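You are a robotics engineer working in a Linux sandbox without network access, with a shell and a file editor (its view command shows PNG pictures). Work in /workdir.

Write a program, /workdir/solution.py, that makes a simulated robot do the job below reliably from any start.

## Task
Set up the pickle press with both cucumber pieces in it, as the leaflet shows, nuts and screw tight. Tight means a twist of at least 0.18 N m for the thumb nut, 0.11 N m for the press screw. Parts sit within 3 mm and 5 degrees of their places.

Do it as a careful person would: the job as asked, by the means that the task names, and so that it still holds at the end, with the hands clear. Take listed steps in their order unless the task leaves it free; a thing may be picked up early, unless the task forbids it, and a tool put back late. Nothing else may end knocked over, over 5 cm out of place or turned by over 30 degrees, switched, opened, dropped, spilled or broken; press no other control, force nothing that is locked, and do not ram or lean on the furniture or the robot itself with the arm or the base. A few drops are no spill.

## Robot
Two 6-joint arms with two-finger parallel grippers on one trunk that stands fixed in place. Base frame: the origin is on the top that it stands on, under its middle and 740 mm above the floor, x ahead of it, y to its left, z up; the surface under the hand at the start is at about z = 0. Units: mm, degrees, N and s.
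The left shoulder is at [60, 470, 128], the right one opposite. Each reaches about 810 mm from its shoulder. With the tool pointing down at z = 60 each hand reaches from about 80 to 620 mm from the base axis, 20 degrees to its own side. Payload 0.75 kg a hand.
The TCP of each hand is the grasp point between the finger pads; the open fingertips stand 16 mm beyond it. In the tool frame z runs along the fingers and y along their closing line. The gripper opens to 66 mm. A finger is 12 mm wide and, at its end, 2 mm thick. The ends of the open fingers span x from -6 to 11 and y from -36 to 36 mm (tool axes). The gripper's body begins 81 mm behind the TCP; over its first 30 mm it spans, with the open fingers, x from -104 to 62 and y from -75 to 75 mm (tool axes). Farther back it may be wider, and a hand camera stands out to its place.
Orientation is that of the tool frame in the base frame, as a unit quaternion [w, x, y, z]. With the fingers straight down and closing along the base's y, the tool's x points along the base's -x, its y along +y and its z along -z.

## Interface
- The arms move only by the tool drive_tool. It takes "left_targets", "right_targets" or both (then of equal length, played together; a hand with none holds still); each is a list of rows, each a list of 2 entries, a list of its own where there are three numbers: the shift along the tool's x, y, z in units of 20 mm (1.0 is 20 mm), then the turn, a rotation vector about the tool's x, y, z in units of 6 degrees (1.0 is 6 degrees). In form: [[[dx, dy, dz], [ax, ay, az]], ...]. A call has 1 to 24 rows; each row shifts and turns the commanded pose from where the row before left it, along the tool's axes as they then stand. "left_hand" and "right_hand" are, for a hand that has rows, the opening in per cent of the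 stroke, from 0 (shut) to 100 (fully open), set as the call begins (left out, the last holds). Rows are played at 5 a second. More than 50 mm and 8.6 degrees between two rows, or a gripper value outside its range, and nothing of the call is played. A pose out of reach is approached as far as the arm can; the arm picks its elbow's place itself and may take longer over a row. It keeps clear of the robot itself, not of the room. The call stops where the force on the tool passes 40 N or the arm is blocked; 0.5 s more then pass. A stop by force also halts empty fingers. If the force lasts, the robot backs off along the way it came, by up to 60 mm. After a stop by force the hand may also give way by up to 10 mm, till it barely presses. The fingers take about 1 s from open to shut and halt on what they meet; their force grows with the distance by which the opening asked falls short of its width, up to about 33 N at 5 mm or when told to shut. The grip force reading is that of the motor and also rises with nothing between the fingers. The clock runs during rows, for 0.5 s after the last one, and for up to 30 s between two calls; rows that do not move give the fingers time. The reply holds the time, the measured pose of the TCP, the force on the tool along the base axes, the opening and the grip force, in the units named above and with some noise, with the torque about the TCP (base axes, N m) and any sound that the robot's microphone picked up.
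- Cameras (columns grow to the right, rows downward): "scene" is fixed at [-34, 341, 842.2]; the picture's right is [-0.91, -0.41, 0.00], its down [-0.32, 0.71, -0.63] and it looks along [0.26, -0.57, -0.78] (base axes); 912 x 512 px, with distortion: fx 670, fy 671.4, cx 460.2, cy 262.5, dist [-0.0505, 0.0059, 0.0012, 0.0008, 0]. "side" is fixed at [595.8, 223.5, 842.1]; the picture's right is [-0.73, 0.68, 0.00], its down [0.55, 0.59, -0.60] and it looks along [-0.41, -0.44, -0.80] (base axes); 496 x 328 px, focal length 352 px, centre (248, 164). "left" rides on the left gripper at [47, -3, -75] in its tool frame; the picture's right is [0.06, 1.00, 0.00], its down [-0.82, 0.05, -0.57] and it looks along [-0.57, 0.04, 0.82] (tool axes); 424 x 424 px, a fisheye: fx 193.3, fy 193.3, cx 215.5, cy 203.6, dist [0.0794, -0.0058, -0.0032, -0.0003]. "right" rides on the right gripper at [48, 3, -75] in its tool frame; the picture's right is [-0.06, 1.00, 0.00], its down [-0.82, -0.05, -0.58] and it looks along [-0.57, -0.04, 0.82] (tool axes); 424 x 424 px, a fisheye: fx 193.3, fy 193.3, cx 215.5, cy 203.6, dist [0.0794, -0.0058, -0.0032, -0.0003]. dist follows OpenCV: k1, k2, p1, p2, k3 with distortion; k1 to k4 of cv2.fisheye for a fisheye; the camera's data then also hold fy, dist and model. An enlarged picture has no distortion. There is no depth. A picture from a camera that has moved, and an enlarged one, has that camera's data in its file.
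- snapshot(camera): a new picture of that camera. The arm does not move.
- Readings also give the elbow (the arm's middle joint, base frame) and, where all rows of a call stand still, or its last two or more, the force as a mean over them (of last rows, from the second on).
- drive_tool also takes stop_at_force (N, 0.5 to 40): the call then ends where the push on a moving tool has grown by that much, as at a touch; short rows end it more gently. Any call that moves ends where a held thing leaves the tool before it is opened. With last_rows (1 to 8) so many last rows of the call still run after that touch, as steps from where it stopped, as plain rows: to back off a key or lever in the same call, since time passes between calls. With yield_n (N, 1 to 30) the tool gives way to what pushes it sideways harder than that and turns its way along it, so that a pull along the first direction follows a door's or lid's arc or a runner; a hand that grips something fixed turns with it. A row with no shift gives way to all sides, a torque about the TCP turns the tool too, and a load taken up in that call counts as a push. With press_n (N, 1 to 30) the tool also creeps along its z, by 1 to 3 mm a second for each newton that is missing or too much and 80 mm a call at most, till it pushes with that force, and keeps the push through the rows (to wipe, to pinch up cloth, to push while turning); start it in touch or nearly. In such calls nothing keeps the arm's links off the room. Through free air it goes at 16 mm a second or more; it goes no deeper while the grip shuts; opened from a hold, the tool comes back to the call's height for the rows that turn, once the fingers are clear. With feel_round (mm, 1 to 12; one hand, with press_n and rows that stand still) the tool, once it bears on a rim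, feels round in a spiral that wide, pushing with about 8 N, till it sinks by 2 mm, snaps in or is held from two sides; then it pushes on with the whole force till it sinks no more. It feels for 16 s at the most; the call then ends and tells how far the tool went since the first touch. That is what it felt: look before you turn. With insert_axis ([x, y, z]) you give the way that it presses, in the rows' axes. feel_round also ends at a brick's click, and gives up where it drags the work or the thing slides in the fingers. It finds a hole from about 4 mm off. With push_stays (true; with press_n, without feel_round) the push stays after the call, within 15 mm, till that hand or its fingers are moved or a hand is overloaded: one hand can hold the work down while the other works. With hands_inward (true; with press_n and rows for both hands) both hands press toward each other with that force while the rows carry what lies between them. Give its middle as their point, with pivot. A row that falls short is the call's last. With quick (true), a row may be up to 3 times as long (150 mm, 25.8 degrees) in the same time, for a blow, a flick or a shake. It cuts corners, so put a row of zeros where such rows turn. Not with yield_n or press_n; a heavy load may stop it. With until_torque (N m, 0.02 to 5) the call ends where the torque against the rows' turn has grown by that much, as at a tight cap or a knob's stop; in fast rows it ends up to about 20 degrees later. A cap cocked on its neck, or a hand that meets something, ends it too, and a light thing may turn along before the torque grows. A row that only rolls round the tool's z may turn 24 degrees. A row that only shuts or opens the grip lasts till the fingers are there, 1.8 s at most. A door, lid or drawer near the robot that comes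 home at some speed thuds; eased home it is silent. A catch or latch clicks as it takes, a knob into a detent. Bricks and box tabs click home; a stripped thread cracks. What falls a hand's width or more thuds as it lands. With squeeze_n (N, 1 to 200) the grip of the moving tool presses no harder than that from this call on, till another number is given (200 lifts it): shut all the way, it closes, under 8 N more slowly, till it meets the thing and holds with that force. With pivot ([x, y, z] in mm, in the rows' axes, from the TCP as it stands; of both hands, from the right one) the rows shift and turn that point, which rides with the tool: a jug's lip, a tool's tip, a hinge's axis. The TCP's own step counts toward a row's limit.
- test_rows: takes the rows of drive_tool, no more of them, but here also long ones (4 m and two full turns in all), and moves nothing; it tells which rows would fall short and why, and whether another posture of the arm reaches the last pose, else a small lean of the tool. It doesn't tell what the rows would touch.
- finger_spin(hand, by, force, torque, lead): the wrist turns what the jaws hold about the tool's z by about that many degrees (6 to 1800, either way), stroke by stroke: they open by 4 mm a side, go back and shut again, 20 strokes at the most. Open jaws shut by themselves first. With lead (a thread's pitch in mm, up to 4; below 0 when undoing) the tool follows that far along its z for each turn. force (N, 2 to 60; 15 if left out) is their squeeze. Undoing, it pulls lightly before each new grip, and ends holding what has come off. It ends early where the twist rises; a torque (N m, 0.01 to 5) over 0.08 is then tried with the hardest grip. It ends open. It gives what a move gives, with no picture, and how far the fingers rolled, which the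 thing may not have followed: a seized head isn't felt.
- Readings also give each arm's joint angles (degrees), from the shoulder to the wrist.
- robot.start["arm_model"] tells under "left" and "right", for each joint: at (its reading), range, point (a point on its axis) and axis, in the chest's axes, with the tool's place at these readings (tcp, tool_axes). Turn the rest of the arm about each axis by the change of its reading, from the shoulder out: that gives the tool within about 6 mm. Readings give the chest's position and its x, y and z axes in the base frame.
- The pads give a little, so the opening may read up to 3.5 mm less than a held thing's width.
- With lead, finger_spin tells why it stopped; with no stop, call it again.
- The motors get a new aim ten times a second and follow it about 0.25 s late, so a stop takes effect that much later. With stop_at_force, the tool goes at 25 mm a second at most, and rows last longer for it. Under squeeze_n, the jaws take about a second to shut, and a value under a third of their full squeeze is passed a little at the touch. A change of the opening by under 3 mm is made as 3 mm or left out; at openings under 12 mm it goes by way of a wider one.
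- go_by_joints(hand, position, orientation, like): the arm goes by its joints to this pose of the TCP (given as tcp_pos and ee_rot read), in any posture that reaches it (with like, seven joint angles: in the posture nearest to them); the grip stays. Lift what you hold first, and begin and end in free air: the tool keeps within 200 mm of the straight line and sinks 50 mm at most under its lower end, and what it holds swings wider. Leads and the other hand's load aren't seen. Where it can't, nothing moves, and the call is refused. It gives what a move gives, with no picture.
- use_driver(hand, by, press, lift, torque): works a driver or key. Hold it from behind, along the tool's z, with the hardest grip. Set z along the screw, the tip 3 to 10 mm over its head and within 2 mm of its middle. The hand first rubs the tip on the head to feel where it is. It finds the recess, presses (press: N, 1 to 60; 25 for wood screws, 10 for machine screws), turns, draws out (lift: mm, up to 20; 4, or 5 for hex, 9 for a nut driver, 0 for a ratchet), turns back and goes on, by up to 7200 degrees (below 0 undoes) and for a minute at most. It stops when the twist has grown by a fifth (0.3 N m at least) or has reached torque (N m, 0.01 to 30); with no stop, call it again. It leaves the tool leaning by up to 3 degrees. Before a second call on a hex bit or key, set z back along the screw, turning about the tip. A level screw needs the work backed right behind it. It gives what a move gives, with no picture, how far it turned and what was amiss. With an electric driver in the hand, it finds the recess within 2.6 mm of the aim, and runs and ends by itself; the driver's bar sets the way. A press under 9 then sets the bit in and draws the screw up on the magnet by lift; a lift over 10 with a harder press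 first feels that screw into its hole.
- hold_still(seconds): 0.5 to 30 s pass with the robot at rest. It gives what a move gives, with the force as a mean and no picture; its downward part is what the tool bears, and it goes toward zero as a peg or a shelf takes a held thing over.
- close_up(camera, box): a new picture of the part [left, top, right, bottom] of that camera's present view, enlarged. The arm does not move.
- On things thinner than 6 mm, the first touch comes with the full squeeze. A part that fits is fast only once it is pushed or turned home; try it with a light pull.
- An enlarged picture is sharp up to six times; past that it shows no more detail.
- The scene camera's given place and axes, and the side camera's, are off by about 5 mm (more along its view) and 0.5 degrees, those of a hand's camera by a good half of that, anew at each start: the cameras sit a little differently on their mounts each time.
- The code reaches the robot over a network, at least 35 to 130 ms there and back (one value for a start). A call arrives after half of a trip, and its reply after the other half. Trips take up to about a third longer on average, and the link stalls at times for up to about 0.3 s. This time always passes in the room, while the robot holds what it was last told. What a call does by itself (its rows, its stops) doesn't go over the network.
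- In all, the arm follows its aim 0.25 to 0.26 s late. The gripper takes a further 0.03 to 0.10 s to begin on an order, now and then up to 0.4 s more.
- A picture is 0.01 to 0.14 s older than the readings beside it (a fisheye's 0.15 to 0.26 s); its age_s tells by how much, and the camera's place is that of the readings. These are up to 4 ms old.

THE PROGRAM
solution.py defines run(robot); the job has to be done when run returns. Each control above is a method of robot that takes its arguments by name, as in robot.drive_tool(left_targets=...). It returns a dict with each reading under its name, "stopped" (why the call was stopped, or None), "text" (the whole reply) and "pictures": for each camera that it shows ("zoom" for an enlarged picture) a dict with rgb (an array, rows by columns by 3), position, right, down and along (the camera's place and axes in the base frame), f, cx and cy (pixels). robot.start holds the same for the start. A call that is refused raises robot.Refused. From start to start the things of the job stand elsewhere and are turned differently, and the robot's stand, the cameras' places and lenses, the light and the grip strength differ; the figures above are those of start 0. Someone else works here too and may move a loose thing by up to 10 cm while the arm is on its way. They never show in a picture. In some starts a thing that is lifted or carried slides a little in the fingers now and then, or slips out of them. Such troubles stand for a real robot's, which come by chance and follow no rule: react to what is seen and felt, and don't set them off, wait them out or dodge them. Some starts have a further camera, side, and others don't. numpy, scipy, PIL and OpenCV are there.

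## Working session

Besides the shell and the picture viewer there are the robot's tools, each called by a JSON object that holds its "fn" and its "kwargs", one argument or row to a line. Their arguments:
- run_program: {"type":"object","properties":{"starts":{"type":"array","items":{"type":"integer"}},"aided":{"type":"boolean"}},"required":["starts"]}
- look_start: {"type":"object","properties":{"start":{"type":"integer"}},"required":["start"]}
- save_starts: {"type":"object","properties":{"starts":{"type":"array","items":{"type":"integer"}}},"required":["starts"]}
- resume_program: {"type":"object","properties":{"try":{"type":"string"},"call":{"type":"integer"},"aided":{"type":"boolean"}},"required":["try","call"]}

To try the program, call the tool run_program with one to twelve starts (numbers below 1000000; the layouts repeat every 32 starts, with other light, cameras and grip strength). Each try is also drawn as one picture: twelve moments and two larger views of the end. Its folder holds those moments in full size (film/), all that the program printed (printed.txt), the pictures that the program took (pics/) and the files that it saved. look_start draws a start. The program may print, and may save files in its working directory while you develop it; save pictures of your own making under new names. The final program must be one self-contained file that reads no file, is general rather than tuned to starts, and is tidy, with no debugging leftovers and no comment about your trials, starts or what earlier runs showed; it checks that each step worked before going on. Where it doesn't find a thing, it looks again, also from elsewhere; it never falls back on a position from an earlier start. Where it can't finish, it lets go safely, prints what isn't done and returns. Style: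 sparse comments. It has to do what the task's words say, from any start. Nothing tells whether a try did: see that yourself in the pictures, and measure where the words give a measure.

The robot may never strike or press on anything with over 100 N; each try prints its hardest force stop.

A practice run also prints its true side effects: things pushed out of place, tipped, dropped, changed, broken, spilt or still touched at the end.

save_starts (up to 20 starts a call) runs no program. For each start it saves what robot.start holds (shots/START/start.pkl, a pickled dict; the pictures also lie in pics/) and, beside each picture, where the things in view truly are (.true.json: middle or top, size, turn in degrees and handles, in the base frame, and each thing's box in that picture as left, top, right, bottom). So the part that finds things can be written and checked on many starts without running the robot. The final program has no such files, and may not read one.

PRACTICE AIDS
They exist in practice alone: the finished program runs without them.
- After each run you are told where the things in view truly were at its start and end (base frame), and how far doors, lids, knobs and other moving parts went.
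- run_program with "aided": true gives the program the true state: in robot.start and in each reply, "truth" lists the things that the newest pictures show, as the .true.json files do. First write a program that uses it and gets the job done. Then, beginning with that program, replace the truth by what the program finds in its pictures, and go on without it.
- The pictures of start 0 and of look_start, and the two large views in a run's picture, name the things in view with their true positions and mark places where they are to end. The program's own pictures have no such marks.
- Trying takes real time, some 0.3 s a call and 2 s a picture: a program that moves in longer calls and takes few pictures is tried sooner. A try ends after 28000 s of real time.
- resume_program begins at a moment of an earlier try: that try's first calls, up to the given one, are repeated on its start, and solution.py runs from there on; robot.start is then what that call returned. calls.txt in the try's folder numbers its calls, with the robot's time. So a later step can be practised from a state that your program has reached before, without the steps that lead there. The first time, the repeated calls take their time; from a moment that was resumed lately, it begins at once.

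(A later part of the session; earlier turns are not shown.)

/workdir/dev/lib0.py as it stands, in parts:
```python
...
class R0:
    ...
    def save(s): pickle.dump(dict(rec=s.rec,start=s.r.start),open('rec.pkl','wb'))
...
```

View /workdir/runs/062_start177/film.png

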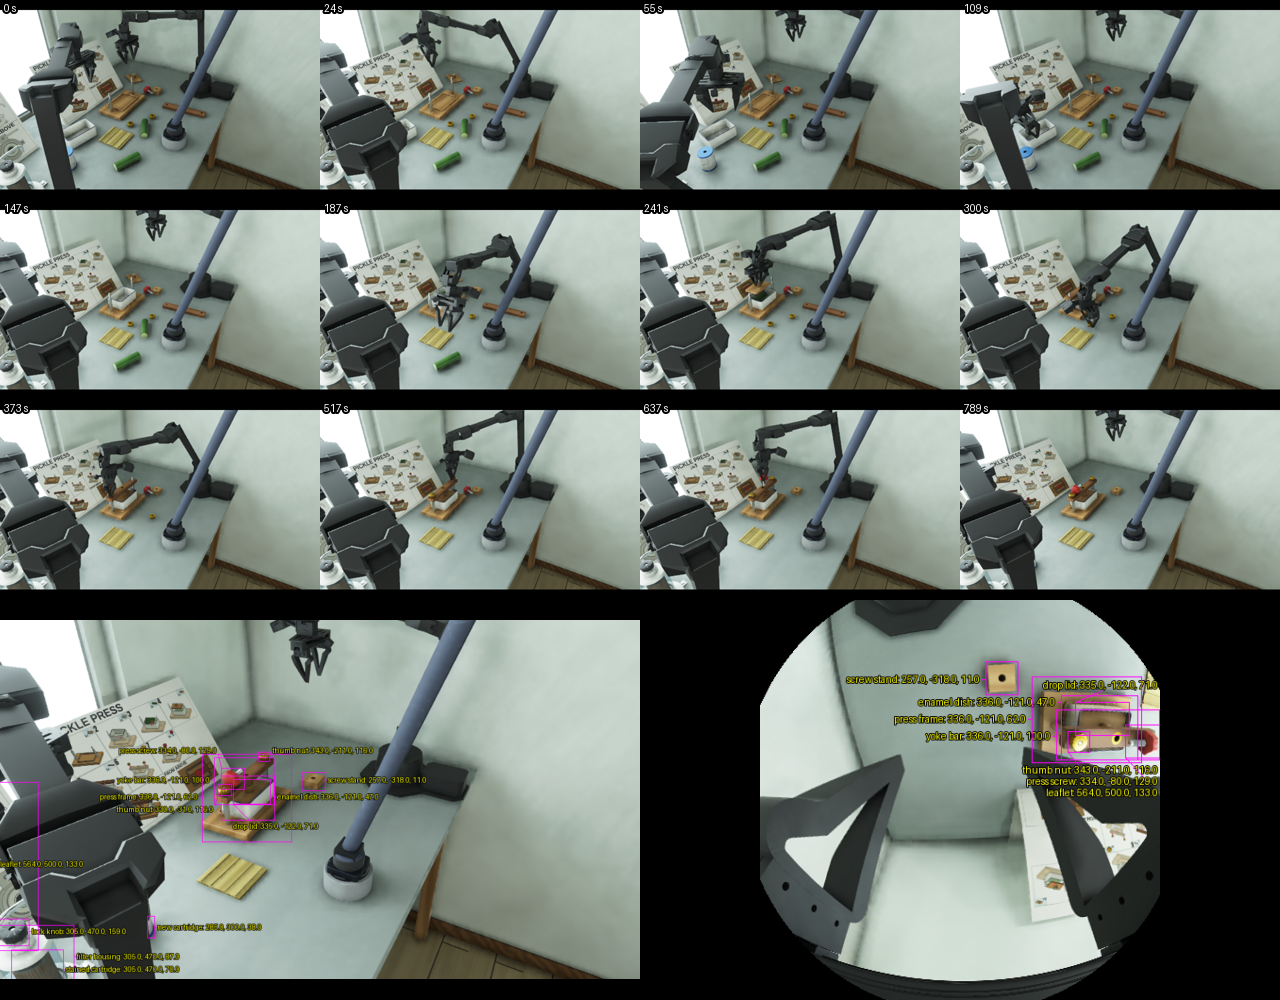

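```bash
cd /workdir; ls runs/062_start177/pics | tail -70; cat src/80_handle.py
```

```text
383_right.json
383_right.png
384_zoom.json
384_zoom.png
386_right.json
386_right.png
387_zoom.json
387_zoom.png
395_right.json
395_right.png
396_zoom.json
396_zoom.png
398_left.json
398_left.png
399_zoom.json
399_zoom.png
415_right.json
415_right.png
416_zoom.json
416_zoom.png
419_right.json
419_right.png
422_right.json
422_right.png
430_right.json
430_right.png
436_right.json
436_right.png
440_right.json
440_right.png
444_right.json
444_right.png
445_zoom.json
445_zoom.png
449_right.json
449_right.png
451_right.json
451_right.png
454_right.json
454_right.png
455_zoom.json
455_zoom.png
458_right.json
458_right.png
460_right.json
460_right.png
461_zoom.json
461_zoom.png
463_right.json
463_right.png
466_right.json
466_right.png
468_right.json
468_right.png
471_right.json
471_right.png
472_zoom.json
472_zoom.png
477_right.json
477_right.png
478_zoom.json
478_zoom.png
481_right.json
481_right.png
486_left.json
486_left.png
487_zoom.json
487_zoom.png
489_left.json
489_left.png


# ---------------------------------------------------------------- picking and placing

IN_HAND = vec(1.5, 0.8, 0.8, 1.0, 1.5, 1.5)
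SLID = vec(6, 1.0, 6, 4, 12, 4)
FOLLOW = vec(6, 6, 1.5, 0.3, 0.3, 3)
SEATED, ASKEW = vec(3, 3, 0.5, 0.3, 0.3, 3), vec(6, 6, 6, 5, 5, 6)
LEDGES = {"board": 9, "dish": DISH_FLOOR, "lid": 8, "frame": BASE_TOP}
TRIALS = ((0, 0), (0, 0), (1, 1), (-1, -1), (1, -1), (-1, 1))


class Handler(Survey):
    """Takes parts from where they lie to where they belong."""

    def __init__(self, robot):
        super().__init__(robot)
        self.placed, self.guide = [], None

    def other(self, arm):
        return self.arms[self.arms[0] is arm]

    def nearer(self, thing):
        return min(self.arms, key=lambda arm: norm(arm.shoulder - thing.p))

    def use(self, arm):
        self.park(self.other(arm))

    def refit(self, views, thing, guesses=None, axes=np.eye(3)):
        """Fits the thing anew from guesses (pose, spread, reach); a later one has to do clearly better to count."""
        best, others = None, self.room.without(thing)
        for T, sigma, reach in guesses or [(thing.T, thing.sigma, 8)]:
            trial = Thing(thing.kind, T, sigma)
            trial.axes = axes
            fit(views, [trial], np.geomspace(reach, 1.1, 2 + int(np.log2(reach))), others)
            if trial.support > 0.45 and trial.seen > (1.15 * best.seen if best else 11):
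                best = trial
                if best.support > 0.85 and best.seen > 25:
                    break
        if best:
            thing.T, thing.support, thing.seen = best.T, best.support, best.seen
        return bool(best)

    def spot(self, thing, views, area):
        """Looks for a loose part in these views; a small one may also lie on top of something else."""
        others = self.room.without(thing)
        bases = [t for t in others if t.kind in LEDGES and thing.kind in ("cucumber", "nut", "screw")]
        for base in [None] + bases:
            floor = base.p[2] + LEDGES[base.kind] if base else 0
            for found in find(thing.kind, views, others, around(base.p, 125) if base else area, floor, fallen=True):
                middle = apply(found.T, found.skin()).mean(0)
                borne = not base or base.distance(vec(*middle[:2], floor)) < 2
                if found.support > 0.5 and borne and all(t.distance(middle) > 3 for t in others):
                    thing.T, thing.sigma = found.T, found.sigma
                    return True
        return False

    def search(self, thing, arm):
        """Looks for a part that has gone: near its last place first, then all over the table."""
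        for yaw in (0, 70, -70):
            T = arm.vantage(thing.p * (1, 1, 0), 240, yaw)
            if T is not None:
                arm.travel(T, OPEN, still=4)
                if self.spot(thing, [arm.look()], around(thing.p, 200)):
                    return
        for lookouts, seeker in itertools.product((LOOKOUTS, MORE_LOOKOUTS), (arm, self.other(arm))):
            self.use(seeker)
            if self.spot(thing, self.look_round(seeker, lookouts), TABLE):
                return
        raise Failed(f"the {thing.kind} was not found")

    def refresh(self, view, but):
        """Follows the loose things in a view that may have been moved."""
        for thing in self.room.without(self.room.frame, *self.placed, *but):
            if view.shows(view.project(apply(thing.T, thing.skin()))).mean() > 0.7 and apart(view.T, thing.T) < 260:
                trial = Thing(thing.kind, thing.T, thing.sigma)
                fit([view], [trial], (4, 2), self.room.without(thing))
                if trial.support < 0.35:
                    self.spot(thing, [view], around(thing.p, 140))

    def close_look(self, arm, thing):
        wide = arm.look()
        return [wide, arm.magnify(wide, apply(thing.T, thing.skin()))]

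    def approach(self, arm, thing, G):
        """Looks at a part from just short of the hand's pose on it, and returns that pose."""
        self.use(arm)
        planned = thing.T
        arm.travel(arm.within_reach(thing.T @ G @ shift(z=-HOVER)), OPEN, still=4)
        views = self.close_look(arm, thing)
        if not self.refit(views, thing):
            if not self.spot(thing, views[:1], around(thing.p, 150)):
                self.search(thing, arm)
            raise Retry
        self.refresh(views[0], [thing])
        if thing.kind == "nut":
            thing.T = right_way(views[1], thing)
        if apart(planned, thing.T) > 6 or angle(planned[:3, 2], thing.T[:3, 2]) > 45:
            raise Retry
        return thing.T @ G

    def drag(self, thing):
        """Where no grip has room, the fingertips bear on the part and draw it into the open."""
        arm, G, way = dragging(self.arms, self.room, thing)
        T = self.approach(arm, thing, G)
        arm.go(shift(z=12) @ T, opening=20)
        arm.go(shift(z=-12) @ T, way @ shift(z=-12) @ T, pace=8, learn=False)
        arm.lift(HOVER, learn=False)
        thing.T = way @ thing.T

    def pick(self, arm, thing, grip):
        T = self.approach(arm, thing, grip.G)
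        if awkwardness(arm, T, grip.opening, [thing]) == np.inf:
            raise Retry
        above = arm.within_reach(T @ shift(z=-min(HOVER, apply(thing.T, thing.skin())[:, 2].max() - T[2, 3] + 22)))
        arm.go(above, opening=grip.opening)
        arm.settle(above, vec(1.5, 1.5, 6, 2, 2, 2), 3)
        free = arm.go(T, pace=15) and norm(between(arm.T, T)[:3]) < 9
        if not (free and (arm.settle(T, vec(1.4, 1.4, 2, 2, 2, 2), 2) or arm.sink(T))):
            arm.failures.append(T)
            arm.go(arm.within_reach(T @ shift(z=-HOVER)), learn=False)
            raise Retry
        arm.fingers(0, squeeze_n=200)
        if not self.holds(arm, grip):
            arm.failures.append(T)
            self.let_go(arm, grip.width)
            raise Retry
        inside = inv(arm.T) @ thing.T
        inside[1, 3] -= apply(inside, grip.G[:3, 3])[1]
        arm.held, arm.grip, arm.grasp = thing, grip, inv(inside)
        if thing in self.placed:
            self.placed.remove(thing)

    @staticmethod
    def holds(arm, grip):
        return grip.width - 8 < arm.width < grip.width + 5

    def let_go(self, arm, width, room=12.0):
        """Opens the fingers and draws them off the part."""
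        arm.held = None
        arm.fingers(max(width, arm.width) + room)
        arm.go(arm.within_reach(arm.T @ shift(z=-HOVER)), pace=25, learn=False)

    def lose(self, arm):
        thing = arm.held
        arm.held = None
        arm.fingers(OPEN)
        self.search(thing, arm)
        raise Retry

    def measure_grasp(self, arm, views, firm=True):
        """Takes from the views how the part sits in the fingers, where it may have slid or pivoted."""
        thing = arm.held
        pivoted = [(arm.T @ shift(z=4) @ turn(y=by) @ shift(z=-4) @ inv(arm.grasp), SLID, 10) for by in (0, -12, 12, -24, 24)]
        seen = self.refit(views, thing, [(thing.T, IN_HAND, 3)] * firm + pivoted, arm.T[:3, :3])
        arm.grasp = inv(thing.T) @ arm.T
        return seen

    def inspect(self, arm, grip):
        """Makes sure of the part in the fingers; returns the wide and the enlarged view."""
        views = self.close_look(arm, arm.held)
        if not self.measure_grasp(arm, views) and grip.width < 8:
            self.lose(arm)
        return views

    def witness(self, arm, own):
        """A hand cannot see a held part lean toward its camera, so the other hand looks from the side."""
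        other = self.other(arm)
        self.room.hands = [Thing("hand", arm.T, solids=HULL)]
        T = other.vantage(self.guide.p + (0, 0, 35), 130, slant=45, offset=-25)
        if T is not None:
            other.travel(T, OPEN, still=4)
            self.side_look(other, arm, own)
            self.park(other)
            arm.read(other.reply)
        self.room.hands = []

    def side_look(self, other, arm, own):
        thing, guide = arm.held, self.guide
        arm.read(other.reply)
        own.q = arm.q
        own.place()
        wide = other.look()
        close = other.magnify(wide, np.vstack([apply(thing.T, thing.skin()), guide.p]))
        for view in (wide, close):
            view.mask |= view.hand_mask(arm.T, arm.width)
        seen = Thing(guide.kind, guide.T, FOLLOW)
        fit([wide, close], [seen], (10, 6, 3, 1.5, 1.1), self.room.without(guide))
        if seen.support > 0.45:
            close.lay_onto(guide, seen.T)
            self.measure_grasp(arm, [own, close], firm=False)

    def carry(self, arm, grip, goal, height, aside=0.0):
        """Takes the held part to this height over a goal, aside so as not to hide it."""
        arm.lift(12, pace=15, learn=False, still=1)
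        if self.holds(arm, grip):
            arm.travel(arm.leaning(shift(z=height) @ goal @ arm.grasp @ shift(-aside)), still=4)
        if not self.holds(arm, grip):
            self.lose(arm)

    def lower(self, arm, goal, entry, tolerance):
        """Lets the part down to its goal, lined up where it enters, this much higher; gives the height that is left."""
        T, thing = goal @ arm.grasp, arm.held
        tip = apply(inv(arm.grasp), (0, 0, SCREW_TIP * (thing.kind == "screw")))
        over = shift(z=max(entry + 5, thing.p[2] - goal[2, 3])) @ T
        arm.go(*[over] * bool(apart(over, arm.T) > 5), shift(z=entry + 5) @ T, pace=15)
        arm.settle(shift(z=entry + 4) @ T, tolerance, tip=tip)
        if arm.sink(shift(z=max(entry - 6, -1.5)) @ T, tip, 3) and entry > 8:
            if entry > 12:
                arm.go(shift(z=-1) @ T, pace=6, learn=False)
            arm.sink(shift(z=-1) @ T, tip, 3)
        return thing.p[2] - goal[2, 3]

    def move_frame(self, change):
        for thing in [self.room.frame] + self.placed:
            thing.T = change @ thing.T

    def follow(self, views, mark, guess, support, seen=0):
        """Refits a part of the press; where it fits well, all that is built goes along."""
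        before = mark.T
        sure = self.refit(views, mark, [(guess, FOLLOW, 6)]) and mark.support > support and mark.seen > seen
        change, mark.T = mark.T @ inv(before), before
        if sure:
            self.move_frame(change)
        return sure

    def follow_frame(self, views):
        """Takes the frame, and a guide on it, as this hand sees them; tells whether the frame is where it was."""
        sure = self.follow(views, self.room.frame, self.room.frame.T, 0.68, 20)
        if self.guide:
            self.follow(views, self.guide, self.guide.T, 0.45)
        return sure

    def find_frame(self, arm):
        """Looks for the frame from above, with a free hand."""
        frame, arm = self.room.frame, self.other(arm) if arm.held else arm
        self.use(arm)
        for yaw, sway in ((0, 0), (65, 16), (-65, -16), (-20, 20), (20, -20)):
            T = arm.vantage(frame.p, 280, yaw, sway)
            if T is not None:
                arm.travel(T, OPEN, still=4)
                view = arm.look()
                if self.follow([view], frame, scan(view, frame, self.room.without(frame), 120, 4, range(-48, 49, 4)), 0.68, 90):
                    return
        raise Failed("the press frame was not found again")

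    def hover(self, arm, grip, place, height, aside):
        """Holds the part over its place on the frame, and measures both."""
        frame, thing = self.room.frame, arm.held
        for again in (False, True):
            self.carry(arm, grip, frame.T @ place, height, aside)
            wide, close = self.inspect(arm, grip)
            if self.follow_frame([wide] + ([arm.magnify(wide, apply(frame.T @ place, thing.skin()))] if aside else [])) or again:
                break
            self.find_frame(arm)
            self.use(arm)
        if thing.kind == "screw":
            self.witness(arm, close)

    def build_in(self, arm, grip, place, height, entry, tolerance, near=3.0, aside=0.0):
        """Takes the held part down to its place on the frame, lifting it to look anew where it catches."""
        thing, planned = arm.held, self.room.frame.T @ place @ grip.G
        for ahead, across in TRIALS:
            self.hover(arm, grip, place, height, aside)
            goal = self.room.frame.T @ place
            changed = (np.abs(between(planned, goal @ arm.grasp)) > (12, 12, 12, 5, 5, 8)).any()
            if changed and awkwardness(arm, goal @ arm.grasp, arm.width, self.room.all(thing.kind)) == np.inf:
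                break
            offset = apply(turn(z=heading(-arm.T[:3, 0])), (ahead, across, 0))
            left = self.lower(arm, pose(offset) @ goal, entry, tolerance)
            if not self.holds(arm, grip):
                self.lose(arm)
            if left < near:
                return
        self.put_down(arm, grip)
        raise Retry

    def look_back(self, arm, thing):
        """Views of a part that has been set down; the frame is measured along with it."""
        arm.go(arm.within_reach(shift(z=20) @ arm.T), opening=OPEN, still=4)
        views = self.close_look(arm, thing)
        if not self.follow_frame(views[:1]):
            self.find_frame(arm)
        return views

    def check(self, arm, thing, place, sigma=SEATED):
        """Tells how far off its place on the frame a part has come to lie."""
        views = self.look_back(arm, thing)
        goal = self.room.frame.T @ place
        if not self.refit(views, thing, [(goal, sigma, 8), (thing.T, ASKEW, 12)]):
            self.search(thing, arm)
        return between(goal, thing.T)

    def set_aside(self, arm, grip, goal):
        thing = arm.held
        self.carry(arm, grip, goal, 25)
        self.refresh(arm.look(), [thing])
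        self.lower(arm, goal, 2, ROUGH)
        self.let_go(arm, grip.width)
        thing.T = goal

    def put_down(self, arm, grip):
        """Sets the held part on a free spot of the table."""
        thing, spots = arm.held, []
        for cost, spot in free_spots(self.room, thing):
            cost += awkwardness(arm, spot @ arm.grasp, grip.opening, [thing])
            spots += [(cost, spot)] * int(cost < np.inf)
            if len(spots) > 30:
                break
        if not spots:
            raise Failed(f"there is no room to put the {thing.kind} down")
        self.set_aside(arm, grip, min(spots, key=lambda s: s[0])[1])

    def advance(self, thing, goals, put):
        """One move of a part; tells whether put, which sets it down on a goal and checks it, is content."""
        move = plan(self.arms, self.room, thing, goals)
        if move.cost == np.inf:
            self.drag(thing)
            return False
        self.pick(move.arm, thing, move.grip)
        if not move.final:
            self.set_aside(move.arm, move.grip, move.goal)
        return move.final and put(move.arm, move.grip, inv(self.room.frame.T) @ move.goal)

    def bring(self, thing, goals, put, arrived=lambda thing: False):
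        for _ in range(16):
            with contextlib.suppress(Retry):
                if arrived(thing) or self.advance(thing, goals(), put):
                    self.placed.append(thing)
                    return
        raise Failed(f"the {thing.kind} could not be put in its place")
```

```bash
cd /workdir; cat src/50_arm.py src/70_plan.py
```

```text
# ---------------------------------------------------------------- the room

class Room:
    """What is known to stand round the robot."""

    def __init__(self):
        self.parts, self.hands, self.frame, self.home = [], [], None, None
        self.fixtures = [Thing("trunk", pose(), solids=[(104, 104, 52, 0, 70, 0, 0), (64, 64, 32, 0, 900, 0, 0)])] + [
            Thing("mount", shift(60, y, 0), solids=[(216, 212, 85, 0, 93, 0, 0), (140, 140, 70, 0, 160, 0, 0),
                                                    (110, 90, 5, 0, 80, -110, 0)]) for y in (-470, 470)]

    def all(self, kind):
        return [t for t in self.parts if t.kind == kind]

    def without(self, *things):
        return [t for t in self.parts if t not in things]

    def edge(self):
        """The room is known to be free only a little beyond the parts and the right arm's mount."""
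        return min([t.p[1] for t in self.parts] + [-470]) - 92

    def gaps(self, balls, skip=()):
        """For each obstacle, how far each set of balls keeps from it; the last is the leaflet's possible place."""
        P, r = balls[..., :3], balls[..., 3]
        x, y, z = np.moveaxis(P, -1, 0)
        gaps = [t.distance(P) for t in self.without(*skip) + self.hands + self.fixtures]
        gaps.append(y - self.edge())
        fx, fy = self.frame.p[:2] if self.frame else (np.inf, 0)
        gaps.append(np.maximum.reduce([(fx + 88 - x) * 0.89 + z * 0.45, np.abs(y - fy) - 300, z - 270]))
        return np.minimum((np.array(gaps) - r).min(-1), 1e3)


# ---------------------------------------------------------------- moving an arm

STILL = [[0, 0, 0], [0, 0, 0]]
OPEN = 66.0
# By how much a joint's aim has to lead it, going backward and forward; its growth with reach; how far it may vary.
LAG = np.array([(-0.17, -2.22, -0.6, 0, -0.2, 0), (0.14, -0.2, 0.15, 0, -0.2, 0)])
LAG_REACH = np.array([(0, -2.1, 0, 0, 0, 0), (0, -1.1, 0, 0, 0, 0)])
LAG_RANGE = vec(0.25, 0.7, 0.8, 0.3, 0.6, 0.2)
WRIST = np.arange(6) > 2  # these joints stick and slip by coarse steps
ROUGH, FAIR, FINE = vec(2, 2, 3, 2, 2, 2), vec(0.8, 0.8, 1.5, 1, 1, 1), vec(0.4, 0.4, 1.5, 1, 1, 2)


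class Arm:
    """One arm. Its joints lag behind their aim by friction and sag, which are learned as it goes."""

    def __init__(self, robot, name, room):
        self.robot, self.name, self.room = robot, name, room
        self.side = 1 if name == "left" else -1
        self.shoulder = vec(60, 470 * self.side, 128)
        self.held = self.grip = self.grasp = self.gain = None
        self.read(robot.start)
        self.rig = Rig(self.shoulder, inv(chain(self.shoulder, self.q)[0]) @ camera_pose(robot.start["pictures"][name]))
        self.aim, self.aim_known = self.q.copy(), False
        self.lag, self.way, self.failures = LAG.copy(), np.zeros(6), []

    def read(self, reply):
        self.reply, self.width = reply, float(reply[self.name + "_gripper_width"])
        self.twist = reply[self.name + "_ft_torque"][2]
        q = np.delete(reply[self.name + "_joint angles"], 2) * vec(-self.side, 1, 1, -self.side, 1, -self.side)
        tcp = pose(reply[self.name + "_tcp_pos"], Rotation.from_quat(np.roll(reply[self.name + "_ee_rot"], -1)).as_matrix())
        J = twists(self.shoulder, q)
        self.q = q + np.linalg.solve(J.T @ J + np.eye(6), J.T @ between(chain(self.shoulder, q)[0], tcp))
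        if self.held:
            self.held.T = self.T @ inv(self.grasp)

    @property
    def T(self):
        return self.rig.tool(self.q)

    def reaches(self, T, margin=0.0):
        q = self.rig.solve(T)
        return bool(np.all((q > Q_LOW + margin) & (q < Q_HIGH - margin))) and self.elbow_room(q) > 0

    def elbow_room(self, q):
        """How far the top of the upper arm, which swings back for near poses, keeps from the room's edge."""
        return self.shoulder[1] + UPPER * np.sin(np.radians(q[1])) * np.sin(np.radians(q[0])) - 32 - self.room.edge()

    def balls(self, q, load):
        """The hand with its load and the forearm, as balls."""
        T, _, points = chain(self.shoulder, q + self.rig.offsets(q))
        centres = np.vstack([apply(T, load[:, :3]), np.linspace(points[3], points[2], 5)[1:]])
        return np.column_stack([centres, np.r_[load[:, 3], 28, 28, 28, 35]])

    def load(self, width):
        if not self.held:
            return hand_balls(width)
        skin = apply(inv(self.grasp), self.held.skin())
        return np.vstack([hand_balls(width), np.column_stack([skin, np.zeros(len(skin))])])

    def drive(self, rows, opening=None, **options):
        """Tells whether all the rows were played."""
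        if opening is not None:
            options[self.name + "_hand"] = float(np.clip(100 * opening / OPEN, 0, 100))
        for first in range(0, len(rows), 24):
            self.read(self.robot.drive_tool(**{self.name + "_targets": rows[first:first + 24]}, **options))
            if self.reply["stopped"] or "out of reach" in self.reply["text"]:
                self.forget_aim()
                return False
        return True

    def lags(self, q):
        return self.lag + LAG_REACH * self.rig.levers(q)[0]

    def forget_aim(self):
        self.aim, self.aim_known, self.way = self.q + self.lags(self.q).mean(0), False, np.zeros(6)

    def regain_aim(self):
        """In free air: gives the arm an absolute aim again."""
        if not self.aim_known:
            aim = self.q + self.lags(self.q).mean(0)
            T = chain(self.shoulder, aim)[0]
            try:
                reply = self.robot.go_by_joints(
                    hand=self.name, position=T[:3, 3].tolist(), like=list(self.reply[self.name + "_joint angles"]),
                    orientation=np.roll(Rotation.from_matrix(T[:3, :3]).as_quat(), 1).tolist())
            except self.robot.Refused:
                return
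            self.aim, self.aim_known = aim, True
            self.read(reply)

    def rows_along(self, aims, pace):
        """Rows that take the aim through these joint angles, at no more than pace mm a row."""
        dense = [self.aim]
        for q in aims:
            dense += list(np.linspace(dense[-1], q, 2 + int(np.abs(q - dense[-1]).max() / 3))[1:])
        poses = [chain(self.shoulder, q)[0] for q in dense]
        steps = np.array([between(A, B) for A, B in zip(poses, poses[1:])])
        cost = np.max([norm(steps[:, :3], axis=1) / pace, norm(steps[:, 3:], axis=1) / 7.5,
                       np.abs(np.diff(dense, axis=0)).max(1) / 9], axis=0)
        total = np.r_[0, np.cumsum(cost + 1e-9)]
        rows, A = [], poses[0]
        for s in np.linspace(0, total[-1], 2 + int(total[-1]))[1:]:
            B = chain(self.shoulder, np.array([np.interp(s, total, column) for column in np.transpose(dense)]))[0]
            step, A = inv(A) @ B, B
            rows.append([(step[:3, 3] / 20).tolist(), (rotvec(step) / 6).tolist()])
        self.aim = dense[-1]
        return rows

    def leading_rows(self, legs, pace):
        """Rows that take the joints through the legs' angles; also which joints they use, and where these end."""
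        at, used, rows = self.q.copy(), WRIST.copy(), []
        for leg in legs:
            aims = []
            for q in leg:
                moves = np.abs(q - at) > 0.02
                self.way[moves], at[moves] = np.sign(q - at)[moves], q[moves]
                used |= moves
                aims.append(np.where(used, at + np.choose(self.way > 0, self.lags(at)), self.aim))
            rows += self.rows_along(aims, pace) + [STILL]
        return rows, used, at

    def resting_rows(self, press=0.0, pull=(0, 0, 0)):
        """Rows that aim at the middle of the friction, or beside it by pull; the shoulder bears down by press."""
        self.way = np.zeros(6)
        lead = self.lags(self.q).mean(0)[:3] + (0, press, 0) + inv(twists(self.shoulder, self.q)[:3, :3]) @ pull
        return self.rows_along([np.r_[self.q[:3] + lead, self.aim[3:]]], 40)

    def rolling_rows(self, by, pace=23.5):
        count = 1 + int(abs(by) / pace)
        self.aim = self.aim + vec(0, 0, 0, 0, 0, by)
        return [[[0, 0, 0], [0, 0, by / count / 6]]] * count

    def play(self, legs, pace=40, still=2, learn=True, **options):
        rows, used, at = self.leading_rows(legs, pace)
        if not self.drive(rows + [STILL] * (still - 1), **options):
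            return False
        if learn and self.aim_known:
            share = np.where(WRIST, 0.25, 0.8 * used * np.array([self.way < 0, self.way > 0]))
            self.lag = np.clip(self.lag + share * (at - self.q), LAG - LAG_RANGE, LAG + LAG_RANGE)
        return True

    def line(self, A, B):
        steps = 1 + int(max(norm(between(A, B)[:3]) / 8, norm(between(A, B)[3:]) / 4))
        return [self.rig.solve(self.within_reach(blend(A, B, s))) for s in np.linspace(0, 1, steps + 1)[1:]]

    def within_reach(self, T, bend=Q_LOW[2]):
        """T, moved toward the shoulder or away from it, and leaned, as far as the arm needs."""
        inward = np.r_[unit((self.shoulder - T[:3, 3] + HAND * T[:3, 2])[:2]), 0]
        for _ in range(200):
            q = self.rig.solve(T)
            if q[2] <= bend or self.elbow_room(q) <= 0:
                T = shift(*inward * (1.5 if q[2] <= bend else -3)) @ T
            elif q[4] > Q_HIGH[4]:
                T = nudge(T, np.r_[0, 0, 0, -0.5 * chain(self.shoulder, q)[1][4]])
            else:
                break
        return T

    def leaning(self, T):
        """T, leaned about the TCP as far as the arm needs to reach it with ease."""
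        axis = np.cross(unit((T[:3, 3] - self.shoulder) * (1, 1, 0)), (0, 0, 1))
        poses = [nudge(T, np.r_[0, 0, 0, axis * lean]) for lean in sorted(range(-30, 31, 3), key=abs)]
        return next((P for P in poses if self.reaches(P, 8)), self.within_reach(T))

    def go(self, *poses, **options):
        return self.play([self.line(A, B) for A, B in zip((self.T,) + poses, poses)], **options)

    def miss(self, T, tip):
        """The twist that is lacking to T, and the twist that each joint gives, both at a point of the tool."""
        J, lever = twists(self.shoulder, self.q), self.T[:3, :3] @ tip
        J[:3] += np.radians(np.cross(J[3:].T, lever)).T
        return between(self.T @ pose(tip), T @ pose(tip)), J

    def settle(self, T, tolerance, rounds=6, tip=vec(0, 0, 16)):
        """Small moves, each by those joints that promise the least error, until the tool is at T."""
        for left in range(rounds, -1, -1):
            error, J = self.miss(T, tip)
            error, J, options = error / tolerance, J / tolerance[:, None], []
            if np.abs(error).max() < 1 or not left:
                return bool(np.abs(error).max() < 1)
            for use in itertools.product((0, 1), repeat=6):
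                K = J * use
                dq = np.linalg.solve(K.T @ K + 1e-3 * np.eye(6), K.T @ error)
                jitter = np.where(WRIST, 0.15, 0.04 + 0.08 * np.ptp(LAG, axis=0) * (dq * self.way < 0))
                options.append((norm(error - K @ dq) ** 2 + norm(K * jitter) ** 2, dq))
            if not self.play([[self.q + min(options[1:], key=lambda o: o[0])[1]]]):
                return False

    def dip(self, T, tip):
        """The leg of a short move of a point of the tool to its place in T, with the wrist held still."""
        error, J = self.miss(T, tip)
        step = np.r_[np.linalg.solve(J[:3, :3], error[:3]), 0, 0, 0]
        return [self.q + step * share for share in (0.5, 1)]

    def sink(self, T, tip=vec(0, 0, 16), near=2.5):
        """Goes down to T, pushing harder while it stays short; tells whether it got there."""
        for more in (0, 3, 7):
            if -self.miss(T, tip)[0][2] < near or not self.play([self.dip(shift(z=-more) @ T, tip)], pace=5, learn=False):
                break
        return -self.miss(T, tip)[0][2] < near

    def slide(self, T, way, tip=vec(0, 0, 16)):
        """Bears down on what lies under the fingertips in T, and takes it a short way along."""
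        T, lead = shift(z=T[2, 3] - self.T[2, 3]) @ self.T, vec(0, 0, -4)
        for _ in range(6):
            self.play([self.dip(pose(lead) @ T, tip)], pace=5, learn=False)
            lacking = self.miss(pose(way) @ T, tip)[0][:2]
            if norm(lacking) < 0.5:
                return
            lead[:2] += 0.7 * lacking

    def rolled(self, T):
        """T, turned about its z to where the last joint stands now."""
        return T @ turn(z=self.q[5] - self.rig.solve(T)[5])

    def route(self, T, width):
        """The lowest way up, over and down to T that keeps clear of everything, or else the clearest."""
        here, load, best = self.T, self.load(width), None
        for z, lean in itertools.product(np.arange(min(max(here[2, 3], T[2, 3]), 260), 345, 20), (False, True)):
            raised = [shift(z=max(0, z - P[2, 3])) @ P for P in (here, T)]
            A, B = (self.leaning(P) if lean else self.within_reach(P, Q_LOW[2] + 10) for P in raised)
            if lean and np.allclose([A, B], raised):
                continue
            a, b = self.rig.solve(A), self.rig.solve(B)
            over = list(np.linspace(a, b, 2 + int(np.abs(b - a).max() / 3)))[1:]
            legs = [self.line(here, A)] * int(norm(between(here, A)) > 3) + [over]
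            legs += [self.line(B, T)] * int(norm(between(B, T)) > 0.01)
            lack = self.tightness([self.q] + [q for leg in legs for q in leg], load)
            if best is None or lack < best[0] - 1:
                best = lack, legs
            if lack < 1:
                break
        return best[1]

    def tightness(self, path, load):
        """How much clearance a path lacks; right at its ends it may be as near to things as the ends are."""
        balls = np.array([self.balls(q, load) for q in path])
        gaps = np.vstack([self.room.gaps(balls, [self.held]), (balls[..., 2] - balls[..., 3]).min(1)])
        xy = np.array([self.rig.tool(q)[:2, 3] for q in path])
        need = np.minimum(*(gaps[:, [end]] - 3 + norm(xy - xy[end], axis=1) / 2 for end in (0, -1)))
        limits = 10 * np.max(path[1:] - Q_HIGH), -5 - min(map(self.elbow_room, path))
        return np.maximum(0, np.r_[(np.minimum(need, 24) - gaps).max(1), limits]).sum()

    def travel(self, T, opening=None, still=2):
        """Goes to T through free air, more slowly after a stop; it ends early where it loses its load."""
        width = self.width
        for pace in (32 if self.held else 45, 20, 12):
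            self.regain_aim()
            if self.play(self.route(T, max(self.width, opening or 0)), pace, still, opening=opening):
                return
            if self.held and self.width < width / 2:
                return
            self.lift(30, pace=15, learn=False)
        raise Failed(f"the {self.name} arm is held up on its way")

    def lift(self, height, **options):
        return self.go(shift(z=height) @ self.T, **options)

    def fingers(self, opening, **options):
        self.drive([STILL] * 2, opening, **options)

    def look(self):
        view = View(self.robot.snapshot(camera=self.name)["pictures"][self.name], self.rig, self.q, self.width)
        self.gain = view.gain
        return view

    def magnify(self, view, points):
        """An enlarged picture of that part of the view which holds the points."""
        uv = np.clip(view.project(points), 0, view.size - 1)
        half = np.clip(np.ptp(uv, axis=0).max() / 2 + 8, 36, 150)
        middle = np.clip((uv.min(0) + uv.max(0)) / 2, half, view.size - 1 - half)
        reply = self.robot.close_up(camera=self.name, box=[int(v) for v in np.r_[middle - half, middle + half]])
        return View(reply["pictures"]["zoom"], self.rig, self.q, self.width, self.gain)

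    def vantage(self, point, distance, yaw=0.0, sway=0.0, slant=0.0, offset=35.0):
        """A clear pose with the point in the open part of the picture; the tool leans if it has to."""
        outward, load = heading(point - self.shoulder), self.load(OPEN)
        for lean, extra, more in itertools.product(sorted(range(-35, 50, 7), key=abs), (0, 40, 80), (0, 30, -30)):
            R = turn(z=outward) @ turn(y=-slant - lean) @ turn(x=sway) @ turn(z=yaw + more) @ DOWN
            T = pose(point) @ R @ shift(-offset, 0, -distance - extra)
            if self.reaches(T, 8) and self.room.gaps(self.balls(self.rig.solve(T), load), [self.held]).min() > 15:
                return T
        return None


# ---------------------------------------------------------------- choosing grips

HOVER = 50.0
COMFORT = {"cucumber": 3, "screw": 25}  # the room that the hand likes to have round it at the part's goal
LEANS = ((0, 0), (16, 4), (-16, 4), (28, 8), (-28, 8))
TIPPING = ((40, -50, 0), (-50, 40, 12), (0, 0, 25), (20, 20, 30), (-20, -20, 30))  # first lean, last lean, cost

# G is the tool's pose in the part's frame; a grip that is not final serves only to move the part elsewhere.
Grip = namedtuple("Grip", "G opening width cost final")
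Move = namedtuple("Move", "cost arm grip goal final")
NO_MOVE = Move(np.inf, None, None, None, False)


def pinch(x, y, z, yaw, lean):
    """The tool from above with its fingertips at this place, leaning about the closing line."""
    return flat(x, y, z + 0.09 * abs(lean), yaw) @ DOWN @ shift(z=-4) @ turn(y=lean) @ shift(z=-12)


def unrolled(thing):
    """The pose of a cucumber or screw with its y axis level; a screw may also stand on its knob."""
    axis = thing.T[:3, 2]
    if thing.kind == "cucumber":
        return flat(*thing.p, heading(axis)) @ turn(y=tilt(thing.T))
    if thing.kind == "screw" and axis[2] < -0.8:
        return flat(*thing.p, heading(thing.p - (60, np.copysign(470, thing.p[1]), 0))) @ turn(x=180)
    if thing.kind == "screw":
        return flat(*thing.p, heading(-axis)) @ turn(y=-tilt(thing.T))
    return thing.T


def screw_grips():
    """The screw can be stood up only with the hand leaning over its knob and the camera on the side of its shaft."""
    grips = []
    for flip, roll in itertools.product((0, 180), (0, 20, -20)):
        def at(z, lean, back):
            return shift(z=z) @ turn(z=roll) @ turn(y=90 - lean) @ turn(z=flip) @ DOWN @ shift(-3, 0, -back)

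        for (lean, cost), opening in itertools.product(LEANS, (52,) if roll else (60, 51)):
            final = flip == 180 and lean > 20
            cost = cost * (not final) + (60 - opening) / 3 + abs(roll) / 3
            grips.append(Grip(at(0, lean, 9 if roll else 3), opening, 42, cost, final))
        grips += [Grip(at(-28, lean, 6), 26, 12, 4 + abs(roll) / 5 - lean / 4, False) for lean in (0, -20, -45)]
    return grips


def grips_of(thing):
    kind, rounds, grips = thing.kind, range(0, 360, 20), []
    if kind == "screw":
        return screw_grips()
    for lean, cost in LEANS + ((4, 2), (-4, 2)) * (kind == "nut"):
        if kind == "dish":
            walls = [(x, s * (DISH_W - DISH_WALL) / 2, 0, abs(x) / 10) for s in (-1, 1) for x in (-20, 0, 20)]
            walls += [(s * (DISH_L - DISH_WALL) / 2, 0, 90, 12) for s in (-1, 1)]
            grips += [Grip(pinch(x, y, DISH_H - 24, yaw + flip, lean), 26, DISH_WALL, cost + more, True)
                      for x, y, yaw, more in walls for flip in (0, 180)]
        elif kind == "cucumber":
            grips += [Grip(turn(y=-90) @ turn(x=roll) @ pinch(x, 0, -7, flip, lean), opening, 30,
                           cost + abs(x) / 6 + abs(roll) / 5 + (48 - opening) / 3, True)
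                      for x in (0, -25, 25) for flip in (0, 180) for roll, opening in ((0, 48), (0, 38), (15, 40), (-15, 40))]
        elif kind == "yoke":
            grips += [Grip(turn(z=flip) @ pinch(x, 0, 3, 0, lean), 52, 34, cost + abs(x - 20) / 8, True)
                      for x in (-45, -20, 0, 20, 45) for flip in (0, 180)]
        else:
            grips += [Grip(pinch(0, 0, 12 if kind == "lid" else 5, yaw, lean) @ shift(-2), 46, 28, cost,
                           kind == "lid" or abs(lean) < 5) for yaw in rounds]
    return grips


def awkwardness(arm, T, opening, skip, comfort=12.0):
    """What speaks against a pose of the hand; infinite if it cannot be taken."""
    if not arm.reaches(T) or not arm.reaches(shift(z=6) @ T):
        return np.inf
    q = arm.rig.solve(T)
    balls = arm.balls(q, hand_balls(opening))
    body = balls[balls[:, 3] > 0]
    if tilt(T) < 160:
        balls = np.vstack([balls, body - np.r_[HOVER * T[:3, 2], 0]])
    gaps = arm.room.gaps(balls, skip)
    tight = min(gaps[:-1].min(), (body[:, 2] - body[:, 3]).min() - 6)
    if tight < 0.5:
        return np.inf
    limits = np.minimum(q - Q_LOW, Q_HIGH - q)
    return (18 * max(0, 1 - tight / comfort) ** 2 + max(0, 15 - gaps[-1]) / 4 + np.maximum(0, 12 - limits).sum() / 3
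            + max(0, 15 - arm.elbow_room(q)) / 4 + abs(q[5]) / 90 + 10 * sum(norm(between(T, F)) < 14 for F in arm.failures))


def free_spots(room, thing):
    """Places on the table where the thing has room, the best first."""
    skin, spots = thing.skin(), []
    base = {"cucumber": shift(z=CUCUMBER_R) @ turn(y=90), "screw": shift(z=21) @ turn(y=-90)}.get(thing.kind, pose())
    turned = [turn(z=yaw) @ base for yaw in ((0,) if thing.kind == "nut" else range(0, 360, 30))]
    balls = np.array([np.column_stack([apply(T, skin), np.zeros(len(skin))]) for T in turned])
    for x, y in itertools.product(range(130, 450, 25), range(-400, 260, 25)):
        for T, gap in zip(turned, room.gaps(balls + (x, y, 0, 0), [thing]).min(0)):
            if gap > 9:
                spots.append((max(0, 40 - gap) / 3 + norm(thing.p[:2] - (x, y)) / 150, shift(x, y) @ T))
    return sorted(spots, key=lambda s: s[0])


def tipping(arms, room, nut):
    """A quarter turn of an overturned nut toward upright, or a move to where there is room for that."""
    flipped, spots, moves = tilt(nut.T) > 135, free_spots(room, nut), []
    middle = apply(nut.T, (0, 0, 6 if flipped else 10))
    yaws = range(0, 360, 20) if flipped else heading(nut.T[:3, 2]) + vec(0, 180)

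    def hand(x, y, z, yaw, lean):
        return flat(x, y, z, yaw) @ DOWN @ turn(y=lean) @ shift(-3.5, 0, -12)

    for arm in arms:
        near = [(cost, *T[:2, 3]) for cost, T in spots if 250 < norm(T[:2, 3] - arm.shoulder[:2]) < 580][:20]
        ends = [(cost + sum(awkwardness(arm, hand(x, y, 10, way, lean), 46, [nut], 30) for lean in TIPPING[0][:2]), x, y, way)
                for cost, x, y in near for way in range(0, 360, 30)]
        for (cost, x, y, way), yaw, (first, last, more) in itertools.product(sorted(ends)[:1], yaws, TIPPING):
            G = inv(nut.T) @ hand(*middle, yaw, first)
            goal = hand(x, y, 0, way, last) @ inv(G)
            if tilt(goal) < tilt(nut.T) + 45:
                goal = shift(z=-apply(goal, nut.skin())[:, 2].min()) @ goal
                start = more + awkwardness(arm, nut.T @ G, 46, [nut], 30)
                moves.append(Move(start + cost, arm, Grip(G, 46, 28, 0, False), goal, False))
    return min(moves, key=lambda m: m.cost, default=NO_MOVE)


def plan(arms, room, thing, goals):
    """The next move of a part: straight to one of its goals, or to a spot from where that can be done."""
    if thing.kind == "nut" and tilt(thing.T) > 45:
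        return tipping(arms, room, thing)
    thing.T = unrolled(thing)
    skip, comfort = room.all(thing.kind) if thing.kind == "cucumber" else [thing], COMFORT.get(thing.kind, 12)
    starts, ends, moves = [], [], []
    for arm, grip in itertools.product(arms, grips_of(thing)):
        start = grip.cost + awkwardness(arm, thing.T @ grip.G, grip.opening, [thing])
        costs = [awkwardness(arm, goal @ grip.G, grip.width + 4, skip, comfort) for goal in goals if grip.final] or [np.inf]
        starts.append((start, arm, grip))
        ends.append((min(costs) + grip.cost, arm, grip))
        moves.append(Move(start + min(costs), arm, grip, goals[np.argmin(costs)], True))
    best = min(moves, key=lambda m: m.cost)
    starts, ends = (sorted((o for o in options if o[0] < np.inf), key=lambda o: o[0])[:40] for options in (starts, ends))

    def cheapest(options, spot):
        found = np.inf, None, None
        for cost, arm, grip in options:
            if cost < found[0] and norm(spot[:2, 3] - arm.shoulder[:2]) < 680:
                found = min(found, (cost + awkwardness(arm, spot @ grip.G, grip.opening, [thing]), arm, grip),
                            key=lambda o: o[0])
        return found

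    if starts and ends and best.cost > 18 + ends[0][0]:
        tried = 0
        for cost, spot in free_spots(room, thing):
            if tried > 40 or 14 + cost + starts[0][0] + ends[0][0] > best.cost:
                break
            second = cheapest(ends, spot)[0]
            first, arm, grip = cheapest(starts, spot) if second < np.inf else (np.inf, None, None)
            tried += first < np.inf
            best = min(best, Move(14 + cost + first + second, arm, grip, spot, False), key=lambda m: m.cost)
    return best


def dragging(arms, room, thing):
    """An arm, its pose with the fingertips on top of a part that is hemmed in, and the shift that frees the part most."""
    skin = apply(thing.T, thing.skin())
    balls, top = np.column_stack([skin, np.zeros(len(skin))]), skin[:, 2].max()

    def freedom(way):
        gaps = room.gaps(balls + np.outer((0, 0.15, 0.4, 0.7, 1), np.r_[way, 0])[:, None], [thing]).min(0)
        return min(gaps[-1], 30) + 5 * min(0, gaps.min() - gaps[0])

    way = max((apply(turn(z=a), (length, 0, 0)) for length in (25, 45) for a in range(0, 360, 15)), key=freedom)
    poses = [flat(*thing.p[:2], top, yaw) @ DOWN @ shift(-4, 0, -16) for yaw in range(0, 360, 15)]
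    cost, arm, T = min(((awkwardness(arm, T, 20, [thing]) + awkwardness(arm, pose(way) @ T, 20, [thing]), arm, T)
                        for arm in arms for T in poses), key=lambda o: o[0])
    if cost == np.inf:
        raise Failed(f"no hand can get at the {thing.kind}")
    return arm, inv(thing.T) @ T, pose(way)
```

```bash
cd /workdir; sed -n 330,392p runs/062_start177/calls.txt | tr '\n' ';'; echo; cat > /tmp/mont.py <<'E'
import sys,glob,os
from PIL import Image, ImageDraw
run=sys.argv[1]; lo,hi=int(sys.argv[2]),int(sys.argv[3]); cols=int(sys.argv[4])
fs=[f for f in sorted(glob.glob(f'runs/{run}/pics/*.png')) if lo<=int(os.path.basename(f).split('_')[0])<=hi]
S=318
rows=(len(fs)+cols-1)//cols
im=Image.new('RGB',(cols*S,rows*S))
d=ImageDraw.Draw(im)
for i,f in enumerate(fs):
    a=Image.open(f).convert('RGB'); a.thumbnail((S,S)); im.paste(a,(i%cols*S,i//cols*S)); d.text((i%cols*S+3,i//cols*S+3),os.path.basename(f),fill=(255,255,0))
im.save('/tmp/a.png')
E
python3 /tmp/mont.py 062_start177 383 460 5
```

```text
330 565.3 s go_by_joints;331 567.2 s drive_tool;332 567.2 s snapshot;333 568.5 s drive_tool;334 569.9 s drive_tool;335 570.9 s drive_tool;336 571.6 s drive_tool;337 572.4 s drive_tool;338 573.6 s drive_tool;339 575.2 s drive_tool;340 576.8 s drive_tool;341 576.8 s snapshot;342 576.9 s close_up;343 581.7 s drive_tool;344 581.8 s snapshot;345 581.9 s close_up;346 583.3 s drive_tool;347 585.1 s drive_tool;348 586.3 s drive_tool;349 587.5 s drive_tool;350 588.7 s drive_tool;351 594.1 s drive_tool;352 595.3 s drive_tool;353 595.4 s snapshot;354 595.5 s close_up;355 600.1 s drive_tool;356 600.1 s snapshot;357 600.2 s close_up;358 604.4 s drive_tool;359 606.2 s drive_tool;360 607.4 s drive_tool;361 608.6 s drive_tool;362 609.8 s drive_tool;363 611.0 s drive_tool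;364 612.2 s drive_tool;365 613.4 s drive_tool;366 615.2 s drive_tool;367 616.7 s drive_tool;368 618.1 s drive_tool;369 619.7 s drive_tool;370 621.3 s drive_tool;371 623.1 s drive_tool;372 623.2 s snapshot;373 623.2 s close_up;374 628.9 s drive_tool;375 630.7 s drive_tool;376 630.7 s snapshot;377 632.6 s drive_tool;378 634.0 s drive_tool;379 634.1 s snapshot;380 635.3 s drive_tool;381 636.7 s drive_tool;382 637.7 s drive_tool;383 641.1 s drive_tool;384 642.3 s drive_tool;385 646.3 s drive_tool;386 646.3 s snapshot;387 647.6 s drive_tool;388 648.9 s drive_tool;389 649.9 s drive_tool;390 653.8 s drive_tool;391 657.8 s drive_tool;392 658.0 s snapshot;
```

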